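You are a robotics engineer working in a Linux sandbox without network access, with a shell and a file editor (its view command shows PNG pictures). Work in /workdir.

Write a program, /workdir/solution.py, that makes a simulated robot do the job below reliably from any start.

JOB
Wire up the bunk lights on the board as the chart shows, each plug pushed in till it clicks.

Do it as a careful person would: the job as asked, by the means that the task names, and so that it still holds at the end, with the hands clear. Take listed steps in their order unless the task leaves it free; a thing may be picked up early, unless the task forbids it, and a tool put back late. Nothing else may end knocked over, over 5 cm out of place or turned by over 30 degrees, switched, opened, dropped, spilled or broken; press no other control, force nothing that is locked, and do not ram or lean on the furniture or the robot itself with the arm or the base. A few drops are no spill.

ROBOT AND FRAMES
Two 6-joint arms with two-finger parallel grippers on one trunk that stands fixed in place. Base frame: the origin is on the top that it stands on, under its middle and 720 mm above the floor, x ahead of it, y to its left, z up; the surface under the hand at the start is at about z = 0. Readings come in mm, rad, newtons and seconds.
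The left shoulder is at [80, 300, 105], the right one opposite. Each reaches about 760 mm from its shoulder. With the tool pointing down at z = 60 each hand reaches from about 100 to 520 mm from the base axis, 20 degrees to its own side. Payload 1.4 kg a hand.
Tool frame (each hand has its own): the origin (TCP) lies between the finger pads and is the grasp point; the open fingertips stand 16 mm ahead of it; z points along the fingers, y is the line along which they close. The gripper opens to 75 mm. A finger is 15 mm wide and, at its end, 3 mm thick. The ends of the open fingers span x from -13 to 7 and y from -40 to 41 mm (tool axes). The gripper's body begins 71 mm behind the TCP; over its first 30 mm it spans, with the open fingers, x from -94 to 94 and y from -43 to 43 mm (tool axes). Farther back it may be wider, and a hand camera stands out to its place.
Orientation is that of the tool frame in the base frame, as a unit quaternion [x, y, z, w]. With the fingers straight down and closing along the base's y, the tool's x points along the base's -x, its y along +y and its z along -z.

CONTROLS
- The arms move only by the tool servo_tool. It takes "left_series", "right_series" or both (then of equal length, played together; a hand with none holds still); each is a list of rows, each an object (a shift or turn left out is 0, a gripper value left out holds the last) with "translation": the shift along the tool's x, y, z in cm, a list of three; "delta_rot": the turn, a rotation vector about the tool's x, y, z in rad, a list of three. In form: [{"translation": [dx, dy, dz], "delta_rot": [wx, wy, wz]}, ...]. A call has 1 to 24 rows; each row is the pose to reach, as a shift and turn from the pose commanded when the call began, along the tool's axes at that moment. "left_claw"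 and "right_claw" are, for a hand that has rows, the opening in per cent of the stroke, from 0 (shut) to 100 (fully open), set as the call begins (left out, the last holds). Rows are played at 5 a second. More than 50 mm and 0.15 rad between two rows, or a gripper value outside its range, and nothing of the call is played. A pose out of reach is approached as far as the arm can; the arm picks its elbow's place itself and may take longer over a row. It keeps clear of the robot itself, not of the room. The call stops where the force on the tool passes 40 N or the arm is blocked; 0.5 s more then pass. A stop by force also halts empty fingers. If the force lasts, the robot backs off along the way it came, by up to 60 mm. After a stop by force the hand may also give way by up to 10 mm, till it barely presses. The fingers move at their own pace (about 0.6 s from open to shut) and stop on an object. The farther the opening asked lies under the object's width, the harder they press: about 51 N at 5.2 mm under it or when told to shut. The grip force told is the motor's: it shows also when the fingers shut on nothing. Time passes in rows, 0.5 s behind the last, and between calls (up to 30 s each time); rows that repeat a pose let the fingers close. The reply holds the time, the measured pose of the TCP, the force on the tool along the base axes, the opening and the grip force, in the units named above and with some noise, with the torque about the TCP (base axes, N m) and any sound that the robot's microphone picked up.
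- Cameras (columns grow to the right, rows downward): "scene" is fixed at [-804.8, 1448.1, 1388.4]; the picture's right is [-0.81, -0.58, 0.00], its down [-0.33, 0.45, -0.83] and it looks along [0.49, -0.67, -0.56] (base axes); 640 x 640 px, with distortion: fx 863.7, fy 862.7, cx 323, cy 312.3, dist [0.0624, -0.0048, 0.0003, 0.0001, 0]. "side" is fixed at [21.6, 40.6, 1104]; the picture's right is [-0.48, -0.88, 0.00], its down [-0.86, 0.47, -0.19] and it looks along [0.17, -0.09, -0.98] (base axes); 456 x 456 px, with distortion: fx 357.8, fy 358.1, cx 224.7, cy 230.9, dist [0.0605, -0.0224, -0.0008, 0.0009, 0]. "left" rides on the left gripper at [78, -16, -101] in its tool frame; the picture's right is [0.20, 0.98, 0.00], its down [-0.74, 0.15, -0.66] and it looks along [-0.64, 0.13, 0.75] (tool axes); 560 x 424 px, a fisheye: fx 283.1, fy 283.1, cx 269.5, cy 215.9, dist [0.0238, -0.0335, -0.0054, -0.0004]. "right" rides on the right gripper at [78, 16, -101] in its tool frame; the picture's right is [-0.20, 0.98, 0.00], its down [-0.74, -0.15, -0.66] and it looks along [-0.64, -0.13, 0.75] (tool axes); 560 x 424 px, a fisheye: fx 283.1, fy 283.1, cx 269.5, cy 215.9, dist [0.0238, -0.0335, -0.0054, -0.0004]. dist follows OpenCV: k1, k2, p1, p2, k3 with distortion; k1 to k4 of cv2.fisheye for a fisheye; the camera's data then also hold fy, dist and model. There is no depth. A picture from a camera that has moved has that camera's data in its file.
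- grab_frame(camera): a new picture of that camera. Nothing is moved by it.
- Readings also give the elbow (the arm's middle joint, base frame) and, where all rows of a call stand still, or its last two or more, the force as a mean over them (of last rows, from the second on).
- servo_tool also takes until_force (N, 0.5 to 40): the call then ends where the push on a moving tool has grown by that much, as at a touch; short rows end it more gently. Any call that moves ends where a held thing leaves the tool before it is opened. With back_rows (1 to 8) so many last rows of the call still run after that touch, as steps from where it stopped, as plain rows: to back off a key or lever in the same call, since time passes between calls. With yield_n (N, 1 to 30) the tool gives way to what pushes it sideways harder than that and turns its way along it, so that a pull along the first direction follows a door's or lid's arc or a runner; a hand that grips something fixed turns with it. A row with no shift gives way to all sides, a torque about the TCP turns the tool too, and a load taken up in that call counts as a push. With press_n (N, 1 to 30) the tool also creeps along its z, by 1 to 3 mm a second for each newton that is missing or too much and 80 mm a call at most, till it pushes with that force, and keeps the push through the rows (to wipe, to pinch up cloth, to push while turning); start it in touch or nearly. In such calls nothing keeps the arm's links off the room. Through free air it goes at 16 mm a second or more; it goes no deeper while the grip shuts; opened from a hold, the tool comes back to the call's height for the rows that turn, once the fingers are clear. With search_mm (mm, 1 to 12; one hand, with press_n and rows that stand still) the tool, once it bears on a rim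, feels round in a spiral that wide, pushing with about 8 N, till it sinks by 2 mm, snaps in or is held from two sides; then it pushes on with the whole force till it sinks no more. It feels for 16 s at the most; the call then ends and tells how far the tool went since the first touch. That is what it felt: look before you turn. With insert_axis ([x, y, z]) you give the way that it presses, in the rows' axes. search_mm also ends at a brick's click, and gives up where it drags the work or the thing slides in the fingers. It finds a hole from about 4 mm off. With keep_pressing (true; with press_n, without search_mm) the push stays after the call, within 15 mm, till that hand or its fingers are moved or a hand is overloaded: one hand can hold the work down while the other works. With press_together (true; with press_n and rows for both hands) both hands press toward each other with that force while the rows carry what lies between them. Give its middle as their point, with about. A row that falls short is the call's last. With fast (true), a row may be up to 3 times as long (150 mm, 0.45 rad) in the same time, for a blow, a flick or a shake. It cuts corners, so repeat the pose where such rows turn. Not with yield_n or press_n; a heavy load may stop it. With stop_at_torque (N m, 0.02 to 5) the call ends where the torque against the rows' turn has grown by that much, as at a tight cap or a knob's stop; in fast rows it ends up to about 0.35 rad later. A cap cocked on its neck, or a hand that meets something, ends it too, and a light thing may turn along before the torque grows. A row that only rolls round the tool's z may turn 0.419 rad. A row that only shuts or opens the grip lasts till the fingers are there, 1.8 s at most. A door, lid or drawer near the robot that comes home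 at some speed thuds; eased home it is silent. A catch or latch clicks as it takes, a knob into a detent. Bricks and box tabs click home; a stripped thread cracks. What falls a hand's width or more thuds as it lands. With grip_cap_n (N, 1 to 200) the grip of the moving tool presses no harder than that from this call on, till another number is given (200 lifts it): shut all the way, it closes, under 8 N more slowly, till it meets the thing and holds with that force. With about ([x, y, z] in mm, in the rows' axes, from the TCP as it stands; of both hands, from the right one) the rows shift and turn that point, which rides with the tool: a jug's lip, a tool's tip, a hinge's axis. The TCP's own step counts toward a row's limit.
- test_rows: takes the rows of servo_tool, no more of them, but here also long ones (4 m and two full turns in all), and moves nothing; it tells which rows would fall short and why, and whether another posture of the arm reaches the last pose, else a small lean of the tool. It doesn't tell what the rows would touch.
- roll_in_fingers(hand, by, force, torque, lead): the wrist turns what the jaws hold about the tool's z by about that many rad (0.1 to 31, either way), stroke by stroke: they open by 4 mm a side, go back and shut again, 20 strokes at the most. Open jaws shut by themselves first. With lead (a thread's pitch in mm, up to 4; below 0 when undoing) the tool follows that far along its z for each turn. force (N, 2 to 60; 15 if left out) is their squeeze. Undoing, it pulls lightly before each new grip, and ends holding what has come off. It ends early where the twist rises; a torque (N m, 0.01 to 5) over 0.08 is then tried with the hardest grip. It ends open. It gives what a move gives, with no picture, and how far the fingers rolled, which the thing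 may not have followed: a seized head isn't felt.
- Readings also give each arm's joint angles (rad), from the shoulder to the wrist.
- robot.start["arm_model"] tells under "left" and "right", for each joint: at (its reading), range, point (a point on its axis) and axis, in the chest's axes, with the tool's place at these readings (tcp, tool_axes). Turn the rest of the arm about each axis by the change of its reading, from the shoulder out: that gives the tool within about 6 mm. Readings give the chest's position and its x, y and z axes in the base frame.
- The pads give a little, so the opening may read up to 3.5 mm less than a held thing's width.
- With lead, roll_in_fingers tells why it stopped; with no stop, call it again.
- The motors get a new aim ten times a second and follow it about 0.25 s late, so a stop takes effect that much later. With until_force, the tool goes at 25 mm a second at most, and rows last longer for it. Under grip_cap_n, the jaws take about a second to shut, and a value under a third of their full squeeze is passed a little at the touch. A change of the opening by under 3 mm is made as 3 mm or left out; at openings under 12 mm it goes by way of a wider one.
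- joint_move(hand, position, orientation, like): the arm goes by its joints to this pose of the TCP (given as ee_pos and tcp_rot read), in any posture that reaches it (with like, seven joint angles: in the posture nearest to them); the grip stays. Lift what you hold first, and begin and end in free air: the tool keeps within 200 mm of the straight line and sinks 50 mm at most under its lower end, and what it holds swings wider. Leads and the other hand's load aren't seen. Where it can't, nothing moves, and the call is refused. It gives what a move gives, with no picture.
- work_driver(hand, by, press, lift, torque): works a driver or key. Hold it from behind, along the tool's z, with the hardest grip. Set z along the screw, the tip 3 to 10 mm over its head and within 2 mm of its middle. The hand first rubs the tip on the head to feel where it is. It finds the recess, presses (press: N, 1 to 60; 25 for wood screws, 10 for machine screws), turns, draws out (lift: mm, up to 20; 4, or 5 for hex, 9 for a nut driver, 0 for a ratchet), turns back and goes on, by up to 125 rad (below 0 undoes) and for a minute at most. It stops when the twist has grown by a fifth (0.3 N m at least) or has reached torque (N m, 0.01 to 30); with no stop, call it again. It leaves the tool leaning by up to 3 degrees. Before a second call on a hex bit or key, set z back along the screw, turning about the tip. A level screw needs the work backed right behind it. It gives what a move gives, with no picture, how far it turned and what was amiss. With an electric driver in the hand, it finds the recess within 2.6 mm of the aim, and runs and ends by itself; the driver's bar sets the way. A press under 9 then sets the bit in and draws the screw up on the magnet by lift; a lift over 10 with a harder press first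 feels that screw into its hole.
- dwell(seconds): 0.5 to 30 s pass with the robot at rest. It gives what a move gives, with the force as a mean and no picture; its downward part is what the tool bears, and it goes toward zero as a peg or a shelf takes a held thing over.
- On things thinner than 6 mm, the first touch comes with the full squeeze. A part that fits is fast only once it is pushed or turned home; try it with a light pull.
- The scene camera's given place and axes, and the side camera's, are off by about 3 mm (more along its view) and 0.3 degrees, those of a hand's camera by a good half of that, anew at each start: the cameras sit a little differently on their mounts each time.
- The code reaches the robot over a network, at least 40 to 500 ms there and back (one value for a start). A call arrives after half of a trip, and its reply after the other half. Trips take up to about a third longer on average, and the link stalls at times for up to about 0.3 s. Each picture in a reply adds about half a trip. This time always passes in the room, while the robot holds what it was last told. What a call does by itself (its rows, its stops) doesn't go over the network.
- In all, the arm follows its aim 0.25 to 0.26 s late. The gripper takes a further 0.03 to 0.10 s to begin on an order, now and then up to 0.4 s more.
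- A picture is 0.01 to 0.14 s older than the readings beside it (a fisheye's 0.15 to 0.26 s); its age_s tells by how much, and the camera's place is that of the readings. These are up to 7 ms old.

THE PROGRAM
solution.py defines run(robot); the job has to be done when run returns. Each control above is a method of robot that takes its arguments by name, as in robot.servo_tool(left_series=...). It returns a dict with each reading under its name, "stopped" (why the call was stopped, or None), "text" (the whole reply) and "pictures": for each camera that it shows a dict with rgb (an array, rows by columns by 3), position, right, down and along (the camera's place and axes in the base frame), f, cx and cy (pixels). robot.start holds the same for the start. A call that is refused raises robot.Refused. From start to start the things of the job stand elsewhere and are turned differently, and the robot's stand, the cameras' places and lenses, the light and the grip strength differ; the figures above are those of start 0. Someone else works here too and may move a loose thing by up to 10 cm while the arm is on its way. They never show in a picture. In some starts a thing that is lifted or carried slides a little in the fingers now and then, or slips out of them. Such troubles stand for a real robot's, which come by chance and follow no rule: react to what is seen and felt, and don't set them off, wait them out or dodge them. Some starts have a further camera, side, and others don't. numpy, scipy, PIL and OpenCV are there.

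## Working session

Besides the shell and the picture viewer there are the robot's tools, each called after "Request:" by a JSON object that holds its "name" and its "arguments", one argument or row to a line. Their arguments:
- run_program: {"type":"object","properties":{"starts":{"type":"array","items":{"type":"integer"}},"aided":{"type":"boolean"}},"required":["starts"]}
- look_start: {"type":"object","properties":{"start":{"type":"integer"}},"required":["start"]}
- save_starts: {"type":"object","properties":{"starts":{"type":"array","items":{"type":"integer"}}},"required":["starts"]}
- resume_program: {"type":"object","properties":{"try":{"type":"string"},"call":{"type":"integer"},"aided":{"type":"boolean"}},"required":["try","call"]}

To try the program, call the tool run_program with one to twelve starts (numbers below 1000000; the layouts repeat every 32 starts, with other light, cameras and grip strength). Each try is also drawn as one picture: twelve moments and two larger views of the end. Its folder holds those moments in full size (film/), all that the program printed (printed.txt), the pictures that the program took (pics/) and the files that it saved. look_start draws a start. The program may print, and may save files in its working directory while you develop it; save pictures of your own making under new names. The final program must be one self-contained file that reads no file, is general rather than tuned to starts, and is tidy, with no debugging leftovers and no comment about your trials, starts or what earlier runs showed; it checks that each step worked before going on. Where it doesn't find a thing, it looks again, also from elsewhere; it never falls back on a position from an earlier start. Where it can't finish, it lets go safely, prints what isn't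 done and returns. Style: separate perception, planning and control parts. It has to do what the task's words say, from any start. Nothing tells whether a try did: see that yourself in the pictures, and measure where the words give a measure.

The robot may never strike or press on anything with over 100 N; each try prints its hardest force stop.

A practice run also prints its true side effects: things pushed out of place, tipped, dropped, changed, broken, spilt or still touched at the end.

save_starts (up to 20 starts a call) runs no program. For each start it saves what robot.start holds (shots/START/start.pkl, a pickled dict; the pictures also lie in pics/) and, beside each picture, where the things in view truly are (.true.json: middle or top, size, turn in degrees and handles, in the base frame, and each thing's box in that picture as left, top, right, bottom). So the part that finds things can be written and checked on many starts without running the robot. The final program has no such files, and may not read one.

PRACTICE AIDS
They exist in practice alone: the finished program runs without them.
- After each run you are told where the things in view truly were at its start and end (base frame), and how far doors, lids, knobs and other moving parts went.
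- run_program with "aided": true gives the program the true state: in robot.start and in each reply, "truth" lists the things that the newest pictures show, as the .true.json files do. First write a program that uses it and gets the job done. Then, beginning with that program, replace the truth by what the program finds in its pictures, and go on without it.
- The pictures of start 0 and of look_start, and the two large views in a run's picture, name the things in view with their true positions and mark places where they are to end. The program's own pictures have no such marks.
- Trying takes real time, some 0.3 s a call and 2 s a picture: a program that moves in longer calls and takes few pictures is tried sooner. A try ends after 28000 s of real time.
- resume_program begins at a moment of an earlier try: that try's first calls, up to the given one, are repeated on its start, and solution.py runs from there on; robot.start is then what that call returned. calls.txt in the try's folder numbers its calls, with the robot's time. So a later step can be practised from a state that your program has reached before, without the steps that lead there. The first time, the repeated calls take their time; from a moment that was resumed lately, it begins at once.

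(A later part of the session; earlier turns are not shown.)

```bash
cd /workdir && cat src/e_plugs.py
```

```text
# ======================================================================================
# Perception: plugs
# ======================================================================================
# Plug frame: the origin on its axis, x towards the barrel, z out of the upper face.

HALF_WIDTH, BEVEL = 5.6, 1.3
TIP, FRONT, REAR, BOOT_END = 25.0, 15.5, -11.5, -25.0
CABLE_RADIUS = 1.8
PLUG_SCORE, HIDDEN_PLUG_SCORE = 0.66, 0.5  # what a plug scores at least; a known one may lie partly under a cable
LEAD_COLOURS = {"white": (1.0, 1.0, 1.0), "red": (0.7, -0.5, -0.5), "yellow": (0.7, 0.4, -0.6)}


def plug_edges():
    """Rows that describe a plug's outline: a slice's middle, its axis, the outline's side, and the slice's core and rim."""
    core, rows = HALF_WIDTH - BEVEL, []
    middle, length = (FRONT + REAR) / 2, (FRONT - REAR) / 2 - BEVEL
    for side in (1, -1):
        rows += [((x, 0, 0), (1, 0, 0), (0, side, 0), (0, core, core), BEVEL) for x in np.linspace(REAR + 2.5, FRONT - 2.5, 6)]
        rows += [((x, 0, 0), (1, 0, 0), (0, side, 0), (0, 0, 0), radius)
                 for x, radius in ((-15, 3.3), (-18.5, 2.85), (-22, 2.4), (-28, CABLE_RADIUS), (-33, CABLE_RADIUS))]
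        rows += [((middle, side * y, 0), (0, 1, 0), (end, 0, 0), (length, 0, core), BEVEL)
                 for end, y in ((1, 3.0), (1, 3.7), (-1, 3.6), (-1, 4.2))]
        rows += [((middle, 0, z), (0, 0, 1), (0, side, 0), (length, core, 0), BEVEL) for z in (-2.0, 2.0)]
    return [np.array(column, float) for column in zip(*rows)]


EDGE_CENTRES, EDGE_AXES, EDGE_SIDES, EDGE_CORES, EDGE_RIMS = plug_edges()
LEVEL_EDGES = EDGE_AXES[:, 2] == 0


@dataclass(eq=False)
class Plug:
    """A loose plug as last seen; fresh tells that nothing has been carried about since."""
    colour: str
    pose: Pose
    score: float
    quality: float
    fresh: bool = True
    failures: list = field(default_factory=list)  # the hands and grips that did not get it

    @property
    def heading(self):
        return bearing(self.pose.R[:, 0])

    def matches(self, other, distance=12.0):
        return self.colour == other.colour and np.linalg.norm(self.pose.p - other.pose.p) < distance


def lying(x, y, heading):
    return Pose(np.array([x, y, HALF_WIDTH]), turn(np.radians(heading) * UP))


def seated(board, socket):
    """The pose of a plug that is home in a socket."""
    return board @ Pose(mouth(socket) - (FRONT, 0, 0), np.eye(3))


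def paint(colour, lead):
    """How much each pixel looks like a lead of that colour; only differences between pixels count."""
    red, green, blue = np.moveaxis(colour, -1, 0)
    if lead == "white":
        return np.log(np.minimum(np.minimum(red, green), blue) + 0.1)
    if lead == "red":
        return (red - green - np.abs(green - blue)) / (red + 0.1)
    return (np.minimum(red, green) - blue) / (green + 0.2)


def plug_outline(eyes):
    """Points on a plug's outline as seen from each of the eyes (plug frame), and the outward normals there."""
    normals = unit(np.cross(EDGE_AXES, EDGE_CENTRES - eyes[:, None]))
    normals = normals * np.sign((normals * EDGE_SIDES).sum(-1, keepdims=True))
    return EDGE_CENTRES + np.sign(normals) * EDGE_CORES + EDGE_RIMS[:, None] * normals, normals


def misses_body(eyes, points):
    """Whether the rays from the eyes through the points pass the plug's body by (plug frame)."""
    rays = points - eyes[:, None] + 1e-9
    a = (np.array([REAR, -HALF_WIDTH, -HALF_WIDTH]) - eyes[:, None]) / rays
    b = (np.array([FRONT, HALF_WIDTH, HALF_WIDTH]) - eyes[:, None]) / rays
    return np.minimum(a, b).max(-1) > np.maximum(a, b).min(-1)


def refine_lying_plug(view, colour, pose):
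    """Fits a plug's pose to the edges of its outline; also gives the share of them that was found."""
    start, stiffness, share = pose, np.diag(np.array([5, 5, 0.01, 1e-4, 1e-4, 0.2]) ** -2), 0.0
    for search in (3, 2):
        eye = pose.inward(view.pose.p)[None]
        points, normals = plug_outline(eye)
        use = LEVEL_EDGES & misses_body(eye, points + 2 * normals)[0] & (points[0, :, 0] > BOOT_END)
        points, normals = points[0, use], normals[0, use]
        pixels = view.project(pose.outward(points))
        across = unit(view.project(pose.outward(points + EDGE_AXES[use])) - pixels)[:, ::-1] * (1, -1)
        across *= np.sign((across * (view.project(pose.outward(points + normals)) - pixels)).sum(1))[:, None]
        contrast = np.tile(unit(LEAD_COLOURS[colour]), (len(points), 1))
        shift, rise = locate_edges(view, pixels, -across, search, contrast)
        found = pixels - shift[:, None] * across
        for _ in range(4):
            now = view.project(pose.outward(points))
            slopes = [(view.project(pose.nudged(s).outward(points)) - now) / s.sum() for s in 1e-3 * np.eye(6)]
            jacobian, error = (np.stack(slopes, -1) * across[..., None]).sum(1), ((now - found) * across).sum(1)
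            weight = 3.0 * ramp(rise, 0.03, 0.1) / (1 + (error / (0.5 * search)) ** 2) ** 2
            pose = pose.nudged(np.linalg.solve(jacobian.T * weight @ jacobian + stiffness,
                                               -jacobian.T @ (weight * error) - stiffness @ start.step_to(pose)))
        share = weight.mean() / 3.0
    return pose, share


def lying_scores(view, image, trials):
    """How well plugs lying at these x, y and headings stand out in a paint image: from -1 to 1."""
    places, axes = np.c_[trials[:, :2], np.full(len(trials), HALF_WIDTH)], turn(np.radians(trials[:, 2:]) * UP)
    eyes = np.einsum("hi,hij->hj", view.pose.p - places, axes)
    points, normals = (part[:, LEVEL_EDGES] for part in plug_outline(eyes))
    beyond = np.tile([[TIP + 6, 0, 0], [TIP + 10, 0, 0], [TIP + 14, 0, 0]], (len(eyes), 1, 1))
    inner = np.concatenate([points - 1.6 * normals, np.tile([BOOT_END - 4, 0, 0], (len(eyes), 3, 1))], 1)
    outer = np.concatenate([points + 2.4 * normals, beyond], 1)
    pixels = view.project(places[:, None] + np.einsum("hij,shnj->shni", axes, np.stack([inner, outer])))
    values, known = sample(image, pixels), sample(view.clear, pixels).min(0)
    weights = misses_body(eyes, outer)
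    return (np.tanh((values[0] - values[1]) / 0.25) * known * weights).sum(1) / weights.sum(1)


def fit_lying_plug(view, image, colour, near):
    """The plug that best explains a thick patch near a point, or None."""
    trials = np.array([(*(near + along * direction(heading) + aside * direction(heading + 90))[:2], heading)
                       for along, aside, heading in itertools.product((-12, -6, 0, 6), (-2.5, 0, 2.5), range(0, 360, 12))])
    for size, keep in ((2.0, 6), (1.0, 2), (0.5, 1)):
        scores = lying_scores(view, image, trials)
        if scores.max() < 0.35:
            return None
        best = trials[np.argsort(-scores)[:keep]]
        trials = (best[:, None] + size * np.array(list(itertools.product((-1, 0, 1), (-1, 0, 1), (-3, 0, 3))))).reshape(-1, 3)
    pose, share = refine_lying_plug(view, colour, lying(*best[0]))
    return Plug(colour, pose, (2 * scores.max() + share) / 3, plug_quality(view, pose))


def plug_quality(view, pose):
    return float(sight_quality(view, view.pose, pose.outward([[TIP, 0, 0], [0, 0, 0], [BOOT_END, 0, 0]])).min())


def plug_cues(view, colour):
    """For each pixel: two measures that are higher on a plug than beside it, and one that shows its shading."""
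    red, green, blue = np.moveaxis(np.log(cv2.GaussianBlur(view.colour, (0, 0), 0.7) + 0.08), -1, 0)
    if colour == "white":
        light = (red + green + blue) / 3
        return np.stack([-8 * np.abs(red - blue), 4 * light, 8 * light], -1)
    hue = 2.5 * ramp(red - green if colour == "red" else green - blue, 0.3, 1.0)
    return np.stack([hue, hue, 0 * hue], -1)


def plug_probes(eye, colour, held):
    """Points on a plug's edges as seen from behind it, their normals and their weights.

    The outline comes first; then the crease between the top and the rear face, and the root of the boot.
    """
    points, normals = (part[0] for part in plug_outline(eye[None]))
    use = misses_body(eye[None], (points + 2 * normals)[None])[0] & (points[:, 0] > BOOT_END)
    if held:  # the nearer finger hides that side
        use &= ~((EDGE_SIDES[:, 1] * eye[1] > 0) & (EDGE_AXES[:, 0] == 1) & (EDGE_CENTRES[:, 0] > REAR))
    if colour != "white":  # the front bevel mirrors the room and shows little colour
        points = points - 0.6 * normals * (EDGE_SIDES[:, :1] > 0)
    crease = np.array([(REAR + 0.4, y, HALF_WIDTH - 0.4) for y in (-3.5, -2, 0, 2, 3.5)])
    root = np.array([np.roll(direction(angle), 1) for angle in (35, 60, 80, 100, 120, 145)])
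    return (np.concatenate([points[use], crease, 3.5 * root + (REAR - 2, 0, 0)]),
            np.concatenate([normals[use], np.tile(unit([1, 0, 1]), (5, 1)), root]),
            np.r_[np.where(EDGE_AXES[use, 1] == 1, 1.7, 0.55), np.full(11, 0.6)])


def search_plug(view, colour, expected, play, grid, held):
    """The pose of a plug near the fingers that best fits the picture, and how well it does, from 0 to 1.

    Play is the usual size of a step from the expected pose, in the plug's frame.
    The grid lists the steps that are tried, each with how many of them to either side.
    """
    points, normals, weights = plug_probes(expected.inward(view.pose.p), colour, held)
    cues = plug_cues(view, colour)
    across = 0.8 * unit(view.project(expected.outward(points + 0.5 * normals)) - view.project(expected.outward(points)))
    basis = np.array([step for step, _ in grid])
    steps = np.array(list(itertools.product(*(range(-count, count + 1) for _, count in grid)))) @ basis
    around = np.array(list(itertools.product((-1, 0, 1), repeat=len(grid)))) @ basis
    for size, count in ((0.5, 12), (0.25, 4), (0.12, 1), (0, 1)):
        pixels = view.project(expected.outward(points @ turn(steps[:, 3:]).transpose(0, 2, 1) + steps[:, None, :3]))
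        rise = np.tanh(sample(cues, pixels - across) - sample(cues, pixels + across))
        fit = np.c_[rise[:, :-11, :2].max(-1), np.abs(rise[:, -11:-6, 2]), rise[:, -6:, 2]] @ weights
        best = np.argsort(1.6 * np.log1p(((steps / play) ** 2).sum(1) / 4) - fit)[:count]
        step, steps = steps[best[0]], (steps[best, None] + size * around).reshape(-1, 6)
    return expected @ Pose(step[:3], turn(step[3:])), fit[best[0]] / weights[:None if colour == "white" else -11].sum()


def find_plug_between_fingers(view, colour, expected):
    """A plug that lies on the bench between the open fingers."""
    shift = np.eye(6)
    grid = [(1.5 * shift[0], 10), (shift[1], 5), (0.07 * shift[5], 3)]
    return search_plug(view, colour, expected, (4, 1.5, 1, 1, 1, 0.07), grid, False)


def find_held_plug(view, colour, expected):
    sight, shift = unit(-expected.inward(view.pose.p)), np.eye(6)
    grid = [(0.7 * (sight[0] * shift[2] - sight[2] * shift[0]), 14), (4 * sight @ shift[:3], 3), (0.04 * shift[4], 5), (0.7 * shift[1], 1)]
    return search_plug(view, colour, expected, (3, 0.4, 2, 1, 0.035, 1), grid, True)
```

```bash
cd /workdir && cat src/f_bench.py
```

```text
# ======================================================================================
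# Perception: the bench
# ======================================================================================

PITCH = 1.5
LEAD_LENGTHS = {"white": 480.0, "red": 270.0, "yellow": 270.0}  # of the cable between the boots


def local_level(image, usable):
    """The level of the bench around each point of a flat picture, leads left out."""
    weight = usable.astype(np.float32)
    for reach in (41, 21):
        level = cv2.blur(image * weight, (reach, reach)) / (cv2.blur(weight, (reach, reach)) + 1e-4)
        weight = usable * (0.02 + (image < level + 0.06)).astype(np.float32)
    return cv2.blur(image * weight, (21, 21)) / (cv2.blur(weight, (21, 21)) + 1e-4)


class Scan:
    """One view laid flat on the bench: where it shows leads of each colour, and the plugs among them."""

    def __init__(self, view, board):
        self.eye = view.pose.p
        half = 2.3 * self.eye[2] + 50
        self.corner = np.array([20.0, self.eye[1] - half])
        xs, ys = np.arange(20.0, board.p[0] + 40, PITCH), np.arange(self.corner[1], self.eye[1] + half, PITCH)
        grid = np.stack(np.broadcast_arrays(xs[None], ys[:, None], CABLE_RADIUS), -1).astype(np.float32)
        pixels = view.project(grid)
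        usable = (sample(view.clear, pixels) > 0.9) & (grain(view, view.pose, grid) < 2.4)
        bench = usable & (grid[..., 0] < board.p[0] - 2)
        self.trust = (255 * usable * ramp(-grain(view, view.pose, grid), -2.5, -1.0) ** 2).astype(np.uint8)
        self.leads, self.plugs = {}, []
        smooth = cv2.GaussianBlur(view.colour, (0, 0), 0.7)
        plain = bench
        for colour in ("red", "yellow", "white"):
            image = paint(smooth, colour)
            flat = sample(image, pixels)
            if colour == "white":
                flat = 1.6 * (flat - local_level(flat, plain))
            else:
                plain = plain & (cv2.dilate(flat, np.ones((3, 3))) < 0.2)
            self.leads[colour] = (255 * ramp(flat, 0.1, 0.6) * usable).astype(np.uint8)
            self._find_plugs(view, image, colour, (flat > 0.33) & bench)
        self.plugs.sort(key=lambda plug: -plug.score)
        self.plugs = [p for i, p in enumerate(self.plugs) if not any(p.matches(q, 11) for q in self.plugs[:i])]

    def _find_plugs(self, view, image, colour, mask):
        thickness = cv2.distanceTransform(mask.astype(np.uint8), cv2.DIST_L2, 5) * PITCH
        for _ in range(30):
            row, col = np.unravel_index(thickness.argmax(), thickness.shape)
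            if thickness[row, col] < 4.8:
                break
            cv2.circle(thickness, (int(col), int(row)), int(13 / PITCH), 0, -1)
            spot = np.r_[self.corner + PITCH * np.array([col, row]), CABLE_RADIUS]
            spot += (self.eye - spot) * (HALF_WIDTH - CABLE_RADIUS) / self.eye[2]
            if all(np.linalg.norm(plug.pose.inward(spot) / (22, 10, 10)) > 1 for plug in self.plugs):
                plug = fit_lying_plug(view, image, colour, spot)
                if plug and plug.score > PLUG_SCORE:
                    self.plugs.append(plug)

    def cells(self, points):
        """Where points (x, y, z) appear in the flat picture."""
        flat = self.eye[:2] + (points[..., :2] - self.eye[:2]) * (self.eye[2] - CABLE_RADIUS) / (self.eye[2] - points[..., 2:])
        return (flat - self.corner) / PITCH

    def cover(self, points):
        """From 0 to 1: how surely a lead of any colour lies at each point."""
        return np.max([sample(image, self.cells(points)) for image in self.leads.values()], 0) / 255.0


class Bench:
    """What is known of the bench: the loose plugs, the filled sockets, and what has been seen since the last change."""

    def __init__(self, board):
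        self.board = board
        cells = np.array([(x, y, 0.0) for x in np.arange(80, board.p[0], 28)
                          for y in board.p[1] + np.arange(BOARD_ENDS[0] - 130, BOARD_ENDS[1] + 130, 28)])
        self.cells = cells[(np.linalg.norm(cells[:, None, :2] - POSTS[:, :2], axis=2) > POSTS[:, 2] + 10).all(1)]
        self.plugs, self.filled = [], set()
        self.disturb()

    def disturb(self):
        self.seen, self.scans, self.looked_from = np.zeros(len(self.cells)), [], []
        for plug in self.plugs:
            plug.fresh = False

    def _is_seated(self, plug, eye):
        sight = unit(plug.pose.p - eye)
        return any(np.linalg.norm(np.cross(seated(self.board, socket).p - eye, sight)) < 12 for socket in self.filled)

    def absorb(self, view):
        scan = Scan(view, self.board)
        scan.plugs = [plug for plug in scan.plugs if not self._is_seated(plug, scan.eye)]
        new = list(scan.plugs)
        for known in list(self.plugs):
            again = min(new, key=lambda plug: np.linalg.norm(plug.pose.p - known.pose.p), default=None)
            if again and again.matches(known):
                new.remove(again)
            elif plug_quality(view, known.pose) > 0.6:
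                again = fit_lying_plug(view, paint(view.colour, known.colour), known.colour, known.pose.p)
                if not (again and again.score > HIDDEN_PLUG_SCORE and again.matches(known, 6.0)
                        and abs(wrap(again.heading - known.heading)) < 20):
                    self.plugs.remove(known)
                    continue
            else:
                continue
            if again.quality >= min(known.quality if known.fresh else 0, 0.95):
                known.pose, known.score, known.quality, known.fresh = again.pose, again.score, again.quality, True
        self.plugs += new
        self.seen = 1 - (1 - self.seen) * (1 - sight_quality(view, view.pose, self.cells))
        self.scans.append(scan)
        return scan

    def loose(self, colour):
        return [plug for plug in self.plugs if plug.colour == colour]

    def evidence(self, colour, points):
        """For each point, from 0 to 1: how much the pictures show a lead of this colour there, and how well they see it."""
        shown, trust = np.zeros((2,) + points.shape[:-1])
        for scan in self.scans[-10:]:
            cells = scan.cells(points)
            weight = sample(scan.trust, cells) / 255.0
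            shown, trust = shown + weight * sample(scan.leads[colour], cells) / 255.0, trust + weight
        return shown / (trust + 1e-6), np.minimum(trust / 0.25, 1.0)

    def cover(self, points):
        """From 0 to 1: how surely a lead lies at each point, by the newest picture that shows it."""
        cover = np.zeros(points.shape[:-1])
        for scan in self.scans:
            cover = np.where(sample(scan.trust, scan.cells(points)) > 50, scan.cover(points), cover)
        return cover


class Trace:
    """Follows a cable through the pictures from a plug's boot, keeping many smooth ways open at once."""

    STEP = 6.0
    TURNS = np.radians([-22, -14, -8, -3.5, 0, 3.5, 8, 14, 22])
    CLIMBS = np.radians([-12, 0, 12])

    def __init__(self, bench, colour, plug, length):
        self.length = length
        turns, climbs = (part.ravel() for part in np.meshgrid(self.TURNS, self.CLIMBS))
        points, score = plug.outward([[BOOT_END, 0, 0]]), np.zeros(1)
        heading, slope, bend = np.radians([bearing(-plug.R[:, 0])]), np.zeros(1), np.zeros(1)
        self.stages = [(points, heading, score, None)]
        for _ in range(int(length / self.STEP) + 6):
            parent = np.repeat(np.arange(len(points)), len(turns))
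            turn_by, climb = np.tile(turns, len(points)), np.tile(climbs, len(points))
            middle, slope = heading[parent] + turn_by / 2, np.clip(slope[parent] + climb, -1.2, 1.2)
            way = np.stack([np.cos(middle) * np.cos(slope), np.sin(middle) * np.cos(slope), np.sin(slope)], 1)
            points = points[parent] + self.STEP * way
            grounded = points[:, 2] < CABLE_RADIUS + 0.5
            points[grounded, 2], slope[grounded] = CABLE_RADIUS, 0.0
            shown, seen = bench.evidence(colour, points)
            score = score[parent] + seen * (shown - 0.45) - 0.1 * (1 - seen) - 0.12 * ramp(points[:, 2], 2, 30) - 0.5 * ramp(points[:, 2], 70, 120)
            score -= 1.5 * turn_by ** 2 + 2.5 * (turn_by - bend[parent]) ** 2 + 2.0 * climb ** 2
            kept = self._best(points, middle, score)
            points, score, slope, bend = points[kept], score[kept], slope[kept], turn_by[kept]
            heading = middle[kept] + bend / 2
            self.stages.append((points, heading, score, parent[kept]))

    @staticmethod
    def _best(points, heading, score):
        """The best ways, but only a few from each place, so that one good cable does not crowd out the rest."""
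        order = np.argsort(-score)[:9000]
        for size, angle, count in (((2, 2, 3), 0.12, 1), ((14, 14, 14), 0.8, 10)):
            cells = np.floor(np.c_[points[order] / size, heading[order] % (2 * np.pi) / angle]) @ (1e9, 1e5, 100, 1)
            by_cell = np.argsort(cells, kind="stable")
            rank = np.arange(len(order)) - np.searchsorted(cells[by_cell], cells[by_cell])
            order = order[np.sort(by_cell[rank < count])]
        return order[:1000]

    def path(self):
        """The points of the best way."""
        points, index = [], 0
        for stage_points, _, _, parents in self.stages[int(self.length / self.STEP)::-1]:
            points.append(stage_points[index])
            index = parents is not None and parents[index]
        return np.array(points[::-1])

    def into(self, plug):
        """The score of the best way that runs into a plug's boot; less if a much better one ends elsewhere, and 0 at least."""
        best = 0.0
        for stage, (points, heading, score, _) in enumerate(self.stages):
            miss = ((plug.inward(points) - (BOOT_END, 0, 0)) / (6, 3, 8)) ** 2
            total = score - miss.sum(1) - (wrap(np.degrees(heading) - bearing(plug.R[:, 0])) / 25) ** 2
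            lack = self.length - stage * self.STEP
            best = max(best, total.max() + 0.4 * lack / self.STEP - (lack / 15) ** 2)
        free = self.stages[int(self.length / self.STEP)][2][0]
        return max(best - max(free - 6.0 - best, 0.0), 0.0)


def weigh_ends(bench, colour, anchor, plugs, suspects):
    """How much the pictures speak for each of the plugs being on the anchor's lead, and the likeliest run of that cable.

    If following the cable from the anchor leaves doubt, it is followed from the suspects too:
    a plug whose cable ends in another loose plug is not the one.
    """
    onward = Trace(bench, colour, anchor, LEAD_LENGTHS[colour])
    weights = {plug: onward.into(plug.pose) for plug in plugs}
    if sum(weight > 15 for weight in weights.values()) != 1 or max(weights.values()) < 28:
        for plug in plugs:
            if plug in suspects or weights[plug]:
                back = Trace(bench, colour, plug.pose, LEAD_LENGTHS[colour])
                foreign = max((back.into(other.pose) for other in bench.loose(colour) if other is not plug), default=0.0)
                weights[plug] = max(weights[plug], back.into(anchor)) - foreign
    return weights, onward.path()
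```

```bash
cd /workdir && cat src/g_plan.py
```

```text
# ======================================================================================
# Planning: where a hand can be, and how it gets there
# ======================================================================================

CARRY_HEIGHT = 90.0
# Slices through a finger, in the tool frame: z, the least and the greatest x, and the thickness.
FINGER = np.array([(-62, -65, 15, 28), (-36, -44, 12, 20), (-18, -32, 12, 13), (0, -20, 11, 7), (16, -5, 7, 3)], float)


def hand_outline(opening):
    """Points on the hand's surface, in the tool frame."""
    finger = np.concatenate([FINGER[:, [1, 3, 0]], FINGER[:, [2, 3, 0]]]) + (0, opening / 2, 0)
    ring = np.array([52 * direction(heading) for heading in range(0, 360, 30)]) + (-42, 0, 0)
    camera = list(itertools.product((60, 96), (-32, 32), (-120, -86)))
    return np.concatenate([finger, finger * (1, -1, 1), *(ring - height * UP for height in (71, 110, 150)), camera])


def hand_gap(points, opening):
    """Distance of points (tool frame) from the fingers, from the space between them and from the camera."""
    x, y, z = points.T
    least, greatest, thickness = (np.interp(z, FINGER[:, 0], column) for column in FINGER.T[1:])
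    fingers = np.max([least - x, x - greatest, np.abs(y) - opening / 2 - thickness, z - FINGER[-1, 0]], 0)
    return np.minimum(fingers, np.linalg.norm(points - (78, 0, -101), axis=1) - 40)


def board_gap(points):
    """Distance of points (board frame) from the board and from all that stands behind it."""
    boxes = [(low, high) for _, low, high, _ in BLOCKS]
    boxes += [((4, y - 31, 50), (67, y + 31, GLASS_Z + 1)) for y in LAMPS.values()]
    boxes += [((70, -1e3, 0), (1e3, 1e3, 112)), ((95, -1e3, 0), (1e3, 1e3, 1e3))]
    return distance_to_boxes(points, boxes)


class Reach:
    """What one arm can do among the fixed things."""

    def __init__(self, calibration, board):
        self.calibration, self.board = calibration, board
        self.foot = calibration.kinematics.foot
        self._socket_margins = {}

    def margin(self, pose):
        return self.calibration.kinematics.margin(self.calibration.joints_for(pose))

    def socket_margin(self, socket, tilt):
        if (socket, tilt) not in self._socket_margins:
            pose = tool_pose(self.board.outward(mouth(socket)) + (-18, 0, 12), 0, tilt)
            self._socket_margins[socket, tilt] = self.margin(pose)
        return self._socket_margins[socket, tilt]

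    def gap(self, pose, opening):
        outline = hand_outline(opening)
        points = pose.outward(outline)
        posts = np.linalg.norm(points[:, None, :2] - POSTS[:, :2], axis=2) - POSTS[:, 2]
        return min(board_gap(self.board.inward(points)).min(), posts.min(), distance_to_boxes(points, PLATES).min(),
                   points[outline[:, 2] < -30, 2].min() - 12)

    def allows(self, pose, opening, gap=8.0):
        return self.margin(pose) > 0.04 and self.gap(pose, opening) > gap

    def line(self, start, goal, stride=45.0):
        """Poses after start up to goal, turning the way round that the wrist allows."""
        ends = []
        for pose in (start, goal):
            heading, tilt = heading_and_tilt(pose)
            outward = bearing(pose.p - self.foot)
            plain = tool_pose(pose.p, heading, tilt)
            ends.append(np.r_[pose.p, outward + wrap(heading - outward), tilt, rotvec(plain.R.T @ pose.R)])
        change = ends[1] - ends[0]
        angle = np.linalg.norm(change[3:5]) + np.degrees(np.linalg.norm(change[5:]))
        count = int(np.ceil(max(np.linalg.norm(change[:3]) / stride, angle / 8.0, 1e-3)))
        steps = [ends[0] + change * (i + 1) / count for i in range(count)]
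        return [tool_pose(s[:3], s[3], s[4]) @ Pose(np.zeros(3), turn(s[5:])) for s in steps]

    def _trouble(self, stops, opening):
        """How far the way through these stops falls short of being free."""
        poses = [pose for a, b in zip(stops, stops[1:]) for pose in self.line(a, b)]
        return sum(max(0.0, 0.02 - self.margin(p)) * 200 + max(0.0, 4 - self.gap(p, opening)) for p in poses[:-1])

    def route(self, start, goal, opening):
        """Stops that lead from start to goal: the straight way if that is free, else the best detour."""
        best = [goal]
        least = self._trouble([start, goal], opening)
        middle = (start.p + goal.p) / 2
        for x, rise, tilt in itertools.product((middle[0], 330.0, 270.0), (0.0, 40.0), (15.0, 30.0)):
            if least < 0.5:
                break
            place = np.array([x, middle[1], min(middle[2] + rise, 150.0)])
            stops = [tool_pose(place, bearing(place - self.foot), tilt), goal]
            trouble = self._trouble([start] + stops, opening)
            if trouble < least:
                best, least = stops, trouble
        return best

    def parking(self):
        side = np.sign(self.foot[1])
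        return tool_pose(self.foot + (170, side * 250, 130), side * 45, 15)

    def calibration_poses(self):
        """Looks at the board from two places and with three headings."""
        side = np.sign(self.foot[1])
        low, high = self.board.p[1] + BOARD_ENDS[0] + 130, self.board.p[1] + BOARD_ENDS[1] - 120
        outer = np.clip(self.foot[1] + side * 50, low, high)
        inner = outer - side * (200 if side * outer > 150 else 100)
        poses = []
        for place, heading, tilt in (((300, outer, 130), 0, 15), ((280, outer, 130), -side * 60, 8),
                                     ((300, inner, 140), 0, 15), ((290, inner, 130), side * 50, 8)):
            options = (tool_pose(place, heading * share, tilt + more) for share, more in ((1, 0), (0.8, 7), (0.6, 12)))
            poses += itertools.islice((pose for pose in options if self.margin(pose) > 0.08), 1)
        return poses


# ======================================================================================
# Planning: where to look from
# ======================================================================================

class Lookouts:
    """High poses of one hand, and what each shows of the bench."""

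    def __init__(self, reach, view, cells):
        self.poses = []
        for x, y, heading in itertools.product((190, 270, 350), range(-420, 421, 70), (-100, -70, -35, 0, 35, 70, 100)):
            options = (tool_pose([x, reach.foot[1] + y, z], heading, tilt) for z, tilt in ((150, 0), (170, 8), (125, 5)))
            self.poses += list(itertools.islice((p for p in options if reach.allows(p, LOOK_OPENING, 25)), 1))
        seat = reach.calibration.seat()
        self.quality = np.array([sight_quality(view, pose @ seat, cells) for pose in self.poses])

    def best(self, wanted, now, used):
        """The worth and the unused pose that shows most of what is wanted, with some regard to the way there."""
        effort = np.array([np.linalg.norm(now.step_to(pose) * (1, 1, 1, 300, 300, 300)) for pose in self.poses])
        worth = self.quality @ wanted / (1 + effort / 1500) * [all(pose is not other for other in used) for pose in self.poses]
        return worth.max(), self.poses[worth.argmax()]


# ======================================================================================
# Planning: grips
# ======================================================================================

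FINGER_CORNER = np.array([7.0, 0.0, 16.0])  # the fingertips' lowest point in a tilted hand
HOVER = 45.0


def raised(pose, height):
    return Pose(pose.p + height * UP, pose.R)


@dataclass
class Grip:
    """A way to take a plug.

    The hand tilts along the plug, is turned against it by skew (near 180 if it takes it backwards)
    and leans to one side, all in degrees. The jaws square the plug as they shut.
    """
    tilt: float
    skew: float
    lean: float
    cost: float

    @property
    def backwards(self):
        return abs(self.skew) > 90

    @property
    def opening(self):
        return (21.0 if self.lean else 23.0) + 0.3 * abs(wrap(2 * self.skew) / 2)

    @property
    def setback(self):
        """How far the fingers' corner lies behind the plug's origin, so that they stay clear of a socket's box."""
        return 3.0 if self.backwards else float(np.interp(self.tilt, (10, 20, 25, 30), (6.0, 8.5, 7.0, 5.5)))

    def _in_jaws(self):
        """The tool's pose in the frame of a plug that it holds forwards."""
        lean = np.radians(abs(self.lean))
        depth = (HALF_WIDTH - (self.opening / 2 + 2) * np.sin(lean)) / np.cos(lean)
        axes = tool_pose((0, 0, 0), 0, self.tilt).R
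        return Pose(np.array([-self.setback, 0, -depth]) - axes @ FINGER_CORNER, axes)

    def pose(self, plug):
        axes = Rotation.from_euler("ZX", [bearing(plug.R[:, 0]) + self.skew, self.lean], degrees=True).as_matrix()
        return Pose(plug.p, axes) @ self._in_jaws()

    def held(self):
        """The plug's pose in the tool frame."""
        return self._in_jaws().inverse() @ Pose(np.zeros(3), turn(np.pi * self.backwards * UP))

    def resembles(self, other):
        return abs(self.tilt - other.tilt) + abs(self.skew - other.skew) + abs(self.lean - other.lean) < 8

    def footprint(self, plug):
        """The points of the bench that the fingertips come down on."""
        heading = bearing(plug.R[:, 0]) + self.skew
        across = np.linspace(self.opening / 2 - 1.5, self.opening / 2 + 3, 3)
        return np.array([plug.p * (1, 1, 0) + (x - self.setback) * direction(heading) + y * direction(heading + 90) + CABLE_RADIUS * UP
                         for x in (-2, 2, 6) for y in (*across, *-across)])


def grip_list(tilts, flips):
    skews = ((0, 0.0), (10, 0.5), (-10, 0.5), (20, 2.0), (-20, 2.0))
    leans = ((0, 0.0), (10, 1.2), (-10, 1.2), (19, 2.5), (-19, 2.5), (26, 4.0), (-26, 4.0))
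    grips = [Grip(tilt, skew + flip, lean, a + b + c + flip / 180)
             for (tilt, a), (skew, b), (lean, c), flip in itertools.product(tilts, skews, leans, flips) if b + c < 4.6]
    return sorted(grips, key=lambda grip: grip.cost)


PLUGGING_GRIPS = grip_list(((28, 0.0), (34, 0.7), (21, 1.0)), (0,))
MOVING_GRIPS = grip_list(((20, 0.0), (8, 0.3), (32, 0.3), (-5, 0.6)), (0, 180))
TUGGING_GRIPS = [grip for grip in MOVING_GRIPS if abs(grip.lean) <= 10 and grip.tilt <= 20]


def can_grip(reach, grip, plug, filled):
    """Whether the hand can come down on a plug at this pose, past the plugs in the filled sockets."""
    pose = grip.pose(plug)
    if not reach.allows(pose, grip.opening, 2.5) or not reach.allows(raised(pose, HOVER), grip.opening, 0.0):
        return False
    seats = [seated(reach.board, socket).outward([x, 0, -drop]) for socket in filled for x in range(-35, 15, 7) for drop in (0, 14)]
    return not seats or hand_gap(pose.inward(seats), grip.opening).min() > HALF_WIDTH + 3


def plugging_pose(board, socket, held, offset):
    """The tool's pose at which the held plug points at the board, with its tip so far from the socket's mouth."""
    return board @ Pose(mouth(socket) + offset - TIP * AHEAD, np.eye(3)) @ held.inverse()


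def plugging_grip(reach, plug, socket, filled, extra=lambda grip: 0.0):
    """The cost and the best grip with which an arm can take the plug at this pose to the socket, or None."""
    best = None
    for grip in PLUGGING_GRIPS:
        if best and grip.cost >= best[0]:
            break
        margin = reach.socket_margin(socket, grip.tilt)
        if margin > 0.15 and can_grip(reach, grip, plug, filled):
            cost = grip.cost + 2 * ramp(-margin, -0.6, -0.15) + extra(grip)
            best = min(best or (np.inf, None), (cost, grip), key=lambda option: option[0])
    return best


# ======================================================================================
# Planning: which plug goes where, and by which hand
# ======================================================================================

# The chart: a lead's colour and its two sockets, the left one first.
CHART = [("red", "DRIVER OUT", "DIMMER IN"), ("yellow", "DIMMER OUT", "HUB IN"),
         ("white", "HUB 1", "LOWER LEFT"), ("white", "HUB 2", "UPPER LEFT"),
         ("white", "HUB 3", "LOWER RIGHT"), ("white", "HUB 4", "UPPER RIGHT")]


def dragged(board, plug, socket):
    """Where a plug is likely to lie once the other end of its lead is in a socket."""
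    anchor = seated(board, socket).outward([-70, 0, 0]) * (1, 1, 0)
    away, slack = (plug.pose.p - anchor) * (1, 1, 0), 0.85 * LEAD_LENGTHS[plug.colour] - 40
    if np.linalg.norm(away) < slack:
        return plug.pose
    return lying(*(anchor + slack * unit(away))[:2], bearing(away))


def opening_cost(bench, reaches, plug, partner, socket, second):
    """How much trouble it promises to begin a lead with this plug and this socket."""
    board = bench.board

    def trouble(pose, target):
        options = [plugging_grip(reach, pose, target, bench.filled | {socket} - {target}) for reach in reaches]
        return min((option[0] for option in options if option), default=8.0)

    ends = np.array([seated(board, name).p for name in (socket, second)])
    cost = trouble(plug.pose, socket) + np.linalg.norm(plug.pose.p - ends[0]) / 200
    others = np.array([p.pose.p for p in bench.plugs if p not in (plug, partner)]).reshape(-1, 3)
    cost += 1.0 * (distance_to_line(others, plug.pose.p, ends[0] - (60, 0, 0)) < 60).sum()
    bulge = 50 + 0.5 * np.sqrt(max(LEAD_LENGTHS[plug.colour] ** 2 - (ends[0, 1] - ends[1, 1]) ** 2, 0))
    cost += 1.0 * ((others[:, 0] > board.p[0] - bulge) & (np.abs(others[:, 1] - ends[:, 1].mean()) < np.ptp(ends[:, 1]) / 2 + 40)).sum()
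    if partner:
        later = dragged(board, partner, socket)
        cost += 0.8 * trouble(later, second) + np.linalg.norm(later.p - ends[1]) / 300
        cost += 1.5 * ((plug.pose.inward(partner.pose.p)[1] > 0) != (ends[1, 1] > ends[0, 1]))
    return cost


def clutter_at(bench, plug, pose):
    """How much would be in the way of a plug laid down at a pose."""
    near = sum(np.linalg.norm(other.pose.p - pose.p) < 45 for other in bench.plugs if other is not plug)
    return 2.0 * near + 3.0 * bench.cover(pose.outward([[x, y, -4] for x in range(-15, 30, 5) for y in range(-20, 21, 4)])).max()


def spare_place(bench, reach, grip, plug, socket):
    """A clear place near a plug, to lay it down again if it cannot be plugged in."""
    options = [(9.0, plug.pose)]
    for distance, heading in itertools.product((45, 75), range(0, 360, 30)):
        pose = lying(*(plug.pose.p + distance * direction(heading))[:2], plug.heading)
        if 170 < pose.p[0] < bench.board.p[0] - 70 and can_grip(reach, grip, pose, bench.filled):
            cost = np.linalg.norm(pose.p - seated(bench.board, socket).p) / 200 - np.cos(np.radians(heading - plug.heading))
            options.append((cost + clutter_at(bench, plug, pose), pose))
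    return min(options, key=lambda option: option[0])[1]


def relay_options(bench, reaches, plug, socket, anchor):
    """Ways to lay a plug where a hand can take it to its socket: (cost, hand's number, grip, two poses of the plug)."""
    options = []
    grips = [[grip for grip in MOVING_GRIPS if can_grip(reach, grip, plug.pose, bench.filled)] for reach in reaches]
    others = np.array([p.pose.p for p in bench.plugs if p is not plug]).reshape(-1, 3)
    spots = []
    for x, y, heading in itertools.product(range(200, 371, 40), range(-560, 561, 40), range(-100, 101, 25)):
        goal = lying(x, y, heading)
        runup = lying(*goal.outward([-110, 0, 0])[:2], heading)
        if runup.p[0] < 130 or runup.p[0] > bench.board.p[0] - 60:
            continue
        if anchor is not None and max(np.linalg.norm(p.p - anchor) for p in (goal, runup)) > 0.85 * LEAD_LENGTHS[plug.colour]:
            continue
        cost = (np.linalg.norm(runup.p - plug.pose.p) + 0.3 * np.linalg.norm(goal.p - seated(bench.board, socket).p)) / 100
        cost += 2.0 * (distance_to_line(others, runup.p, goal.outward([30, 0, 0])) < 45).sum()
        cost += abs(wrap(bearing(goal.p - plug.pose.p) - heading)) / 45
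        spots.append((cost, runup, goal))
    for cost, runup, goal in sorted(spots, key=lambda spot: spot[0]):
        if options and cost > min(option[0] for option in options):
            break
        heading = bearing(goal.R[:, 0])
        sprung = [lying(*goal.p[:2], heading + spring) for spring in (-20, 20)]
        if not all(any(plugging_grip(reach, pose, socket, bench.filled) for reach in reaches) for pose in sprung):
            continue
        cost += clutter_at(bench, plug, goal)
        for number, reach in enumerate(reaches):
            for grip in grips[number]:
                held = grip.held().inverse()
                if reach.allows(goal @ held, grip.opening) and reach.allows(raised(runup @ held, 15), grip.opening):
                    options.append((cost + grip.cost, number, grip, (runup, goal)))
                    break
    return sorted(options, key=lambda option: option[0])


def tug_options(bench, reaches, colour, cable, anchor):
    """Ways to draw out the plug at the start of a cable: (cost, hand's number, grip, the place on the cable, the pull)."""
    options = []
    others = np.array([p.pose.p for p in bench.plugs if np.linalg.norm(p.pose.p - cable[0]) > 30]).reshape(-1, 3)
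    for index in range(3, len(cable) - 1, 2):
        length, forward = index * Trace.STEP, unit(cable[index - 1] - cable[index + 1])
        place = lying(*cable[index, :2], bearing(forward))
        cost = length / 40 + cable[index, 2] / 4 + 6 * bench.cover(place.outward([[x, y, -3.8] for x in (-6, 0, 6) for y in (-12, -8, 8, 12)])).max()
        pulls = []
        for pull in (80 * direction(heading) for heading in range(0, 360, 30)):
            end = place.p + pull
            if anchor is None or np.linalg.norm(end - anchor) < LEAD_LENGTHS[colour] - length:
                crowd = (distance_to_line(others, place.p, end) < 40).sum()
                pulls.append((abs(end[0] - 290) / 30 + 1.5 * unit(pull) @ forward + 2.0 * crowd, pull))
        for number, reach in enumerate(reaches):
            grip = next((grip for grip in TUGGING_GRIPS if can_grip(reach, grip, place, bench.filled)), None)
            for extra, pull in sorted(pulls, key=lambda option: option[0]) if grip else ():
                if reach.allows(grip.pose(place).nudged(np.r_[pull + 10 * UP, 0, 0, 0]), grip.opening):
                    options.append((cost + extra + grip.cost, number, grip, place, pull))
                    break
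    return sorted(options, key=lambda option: option[0])
```

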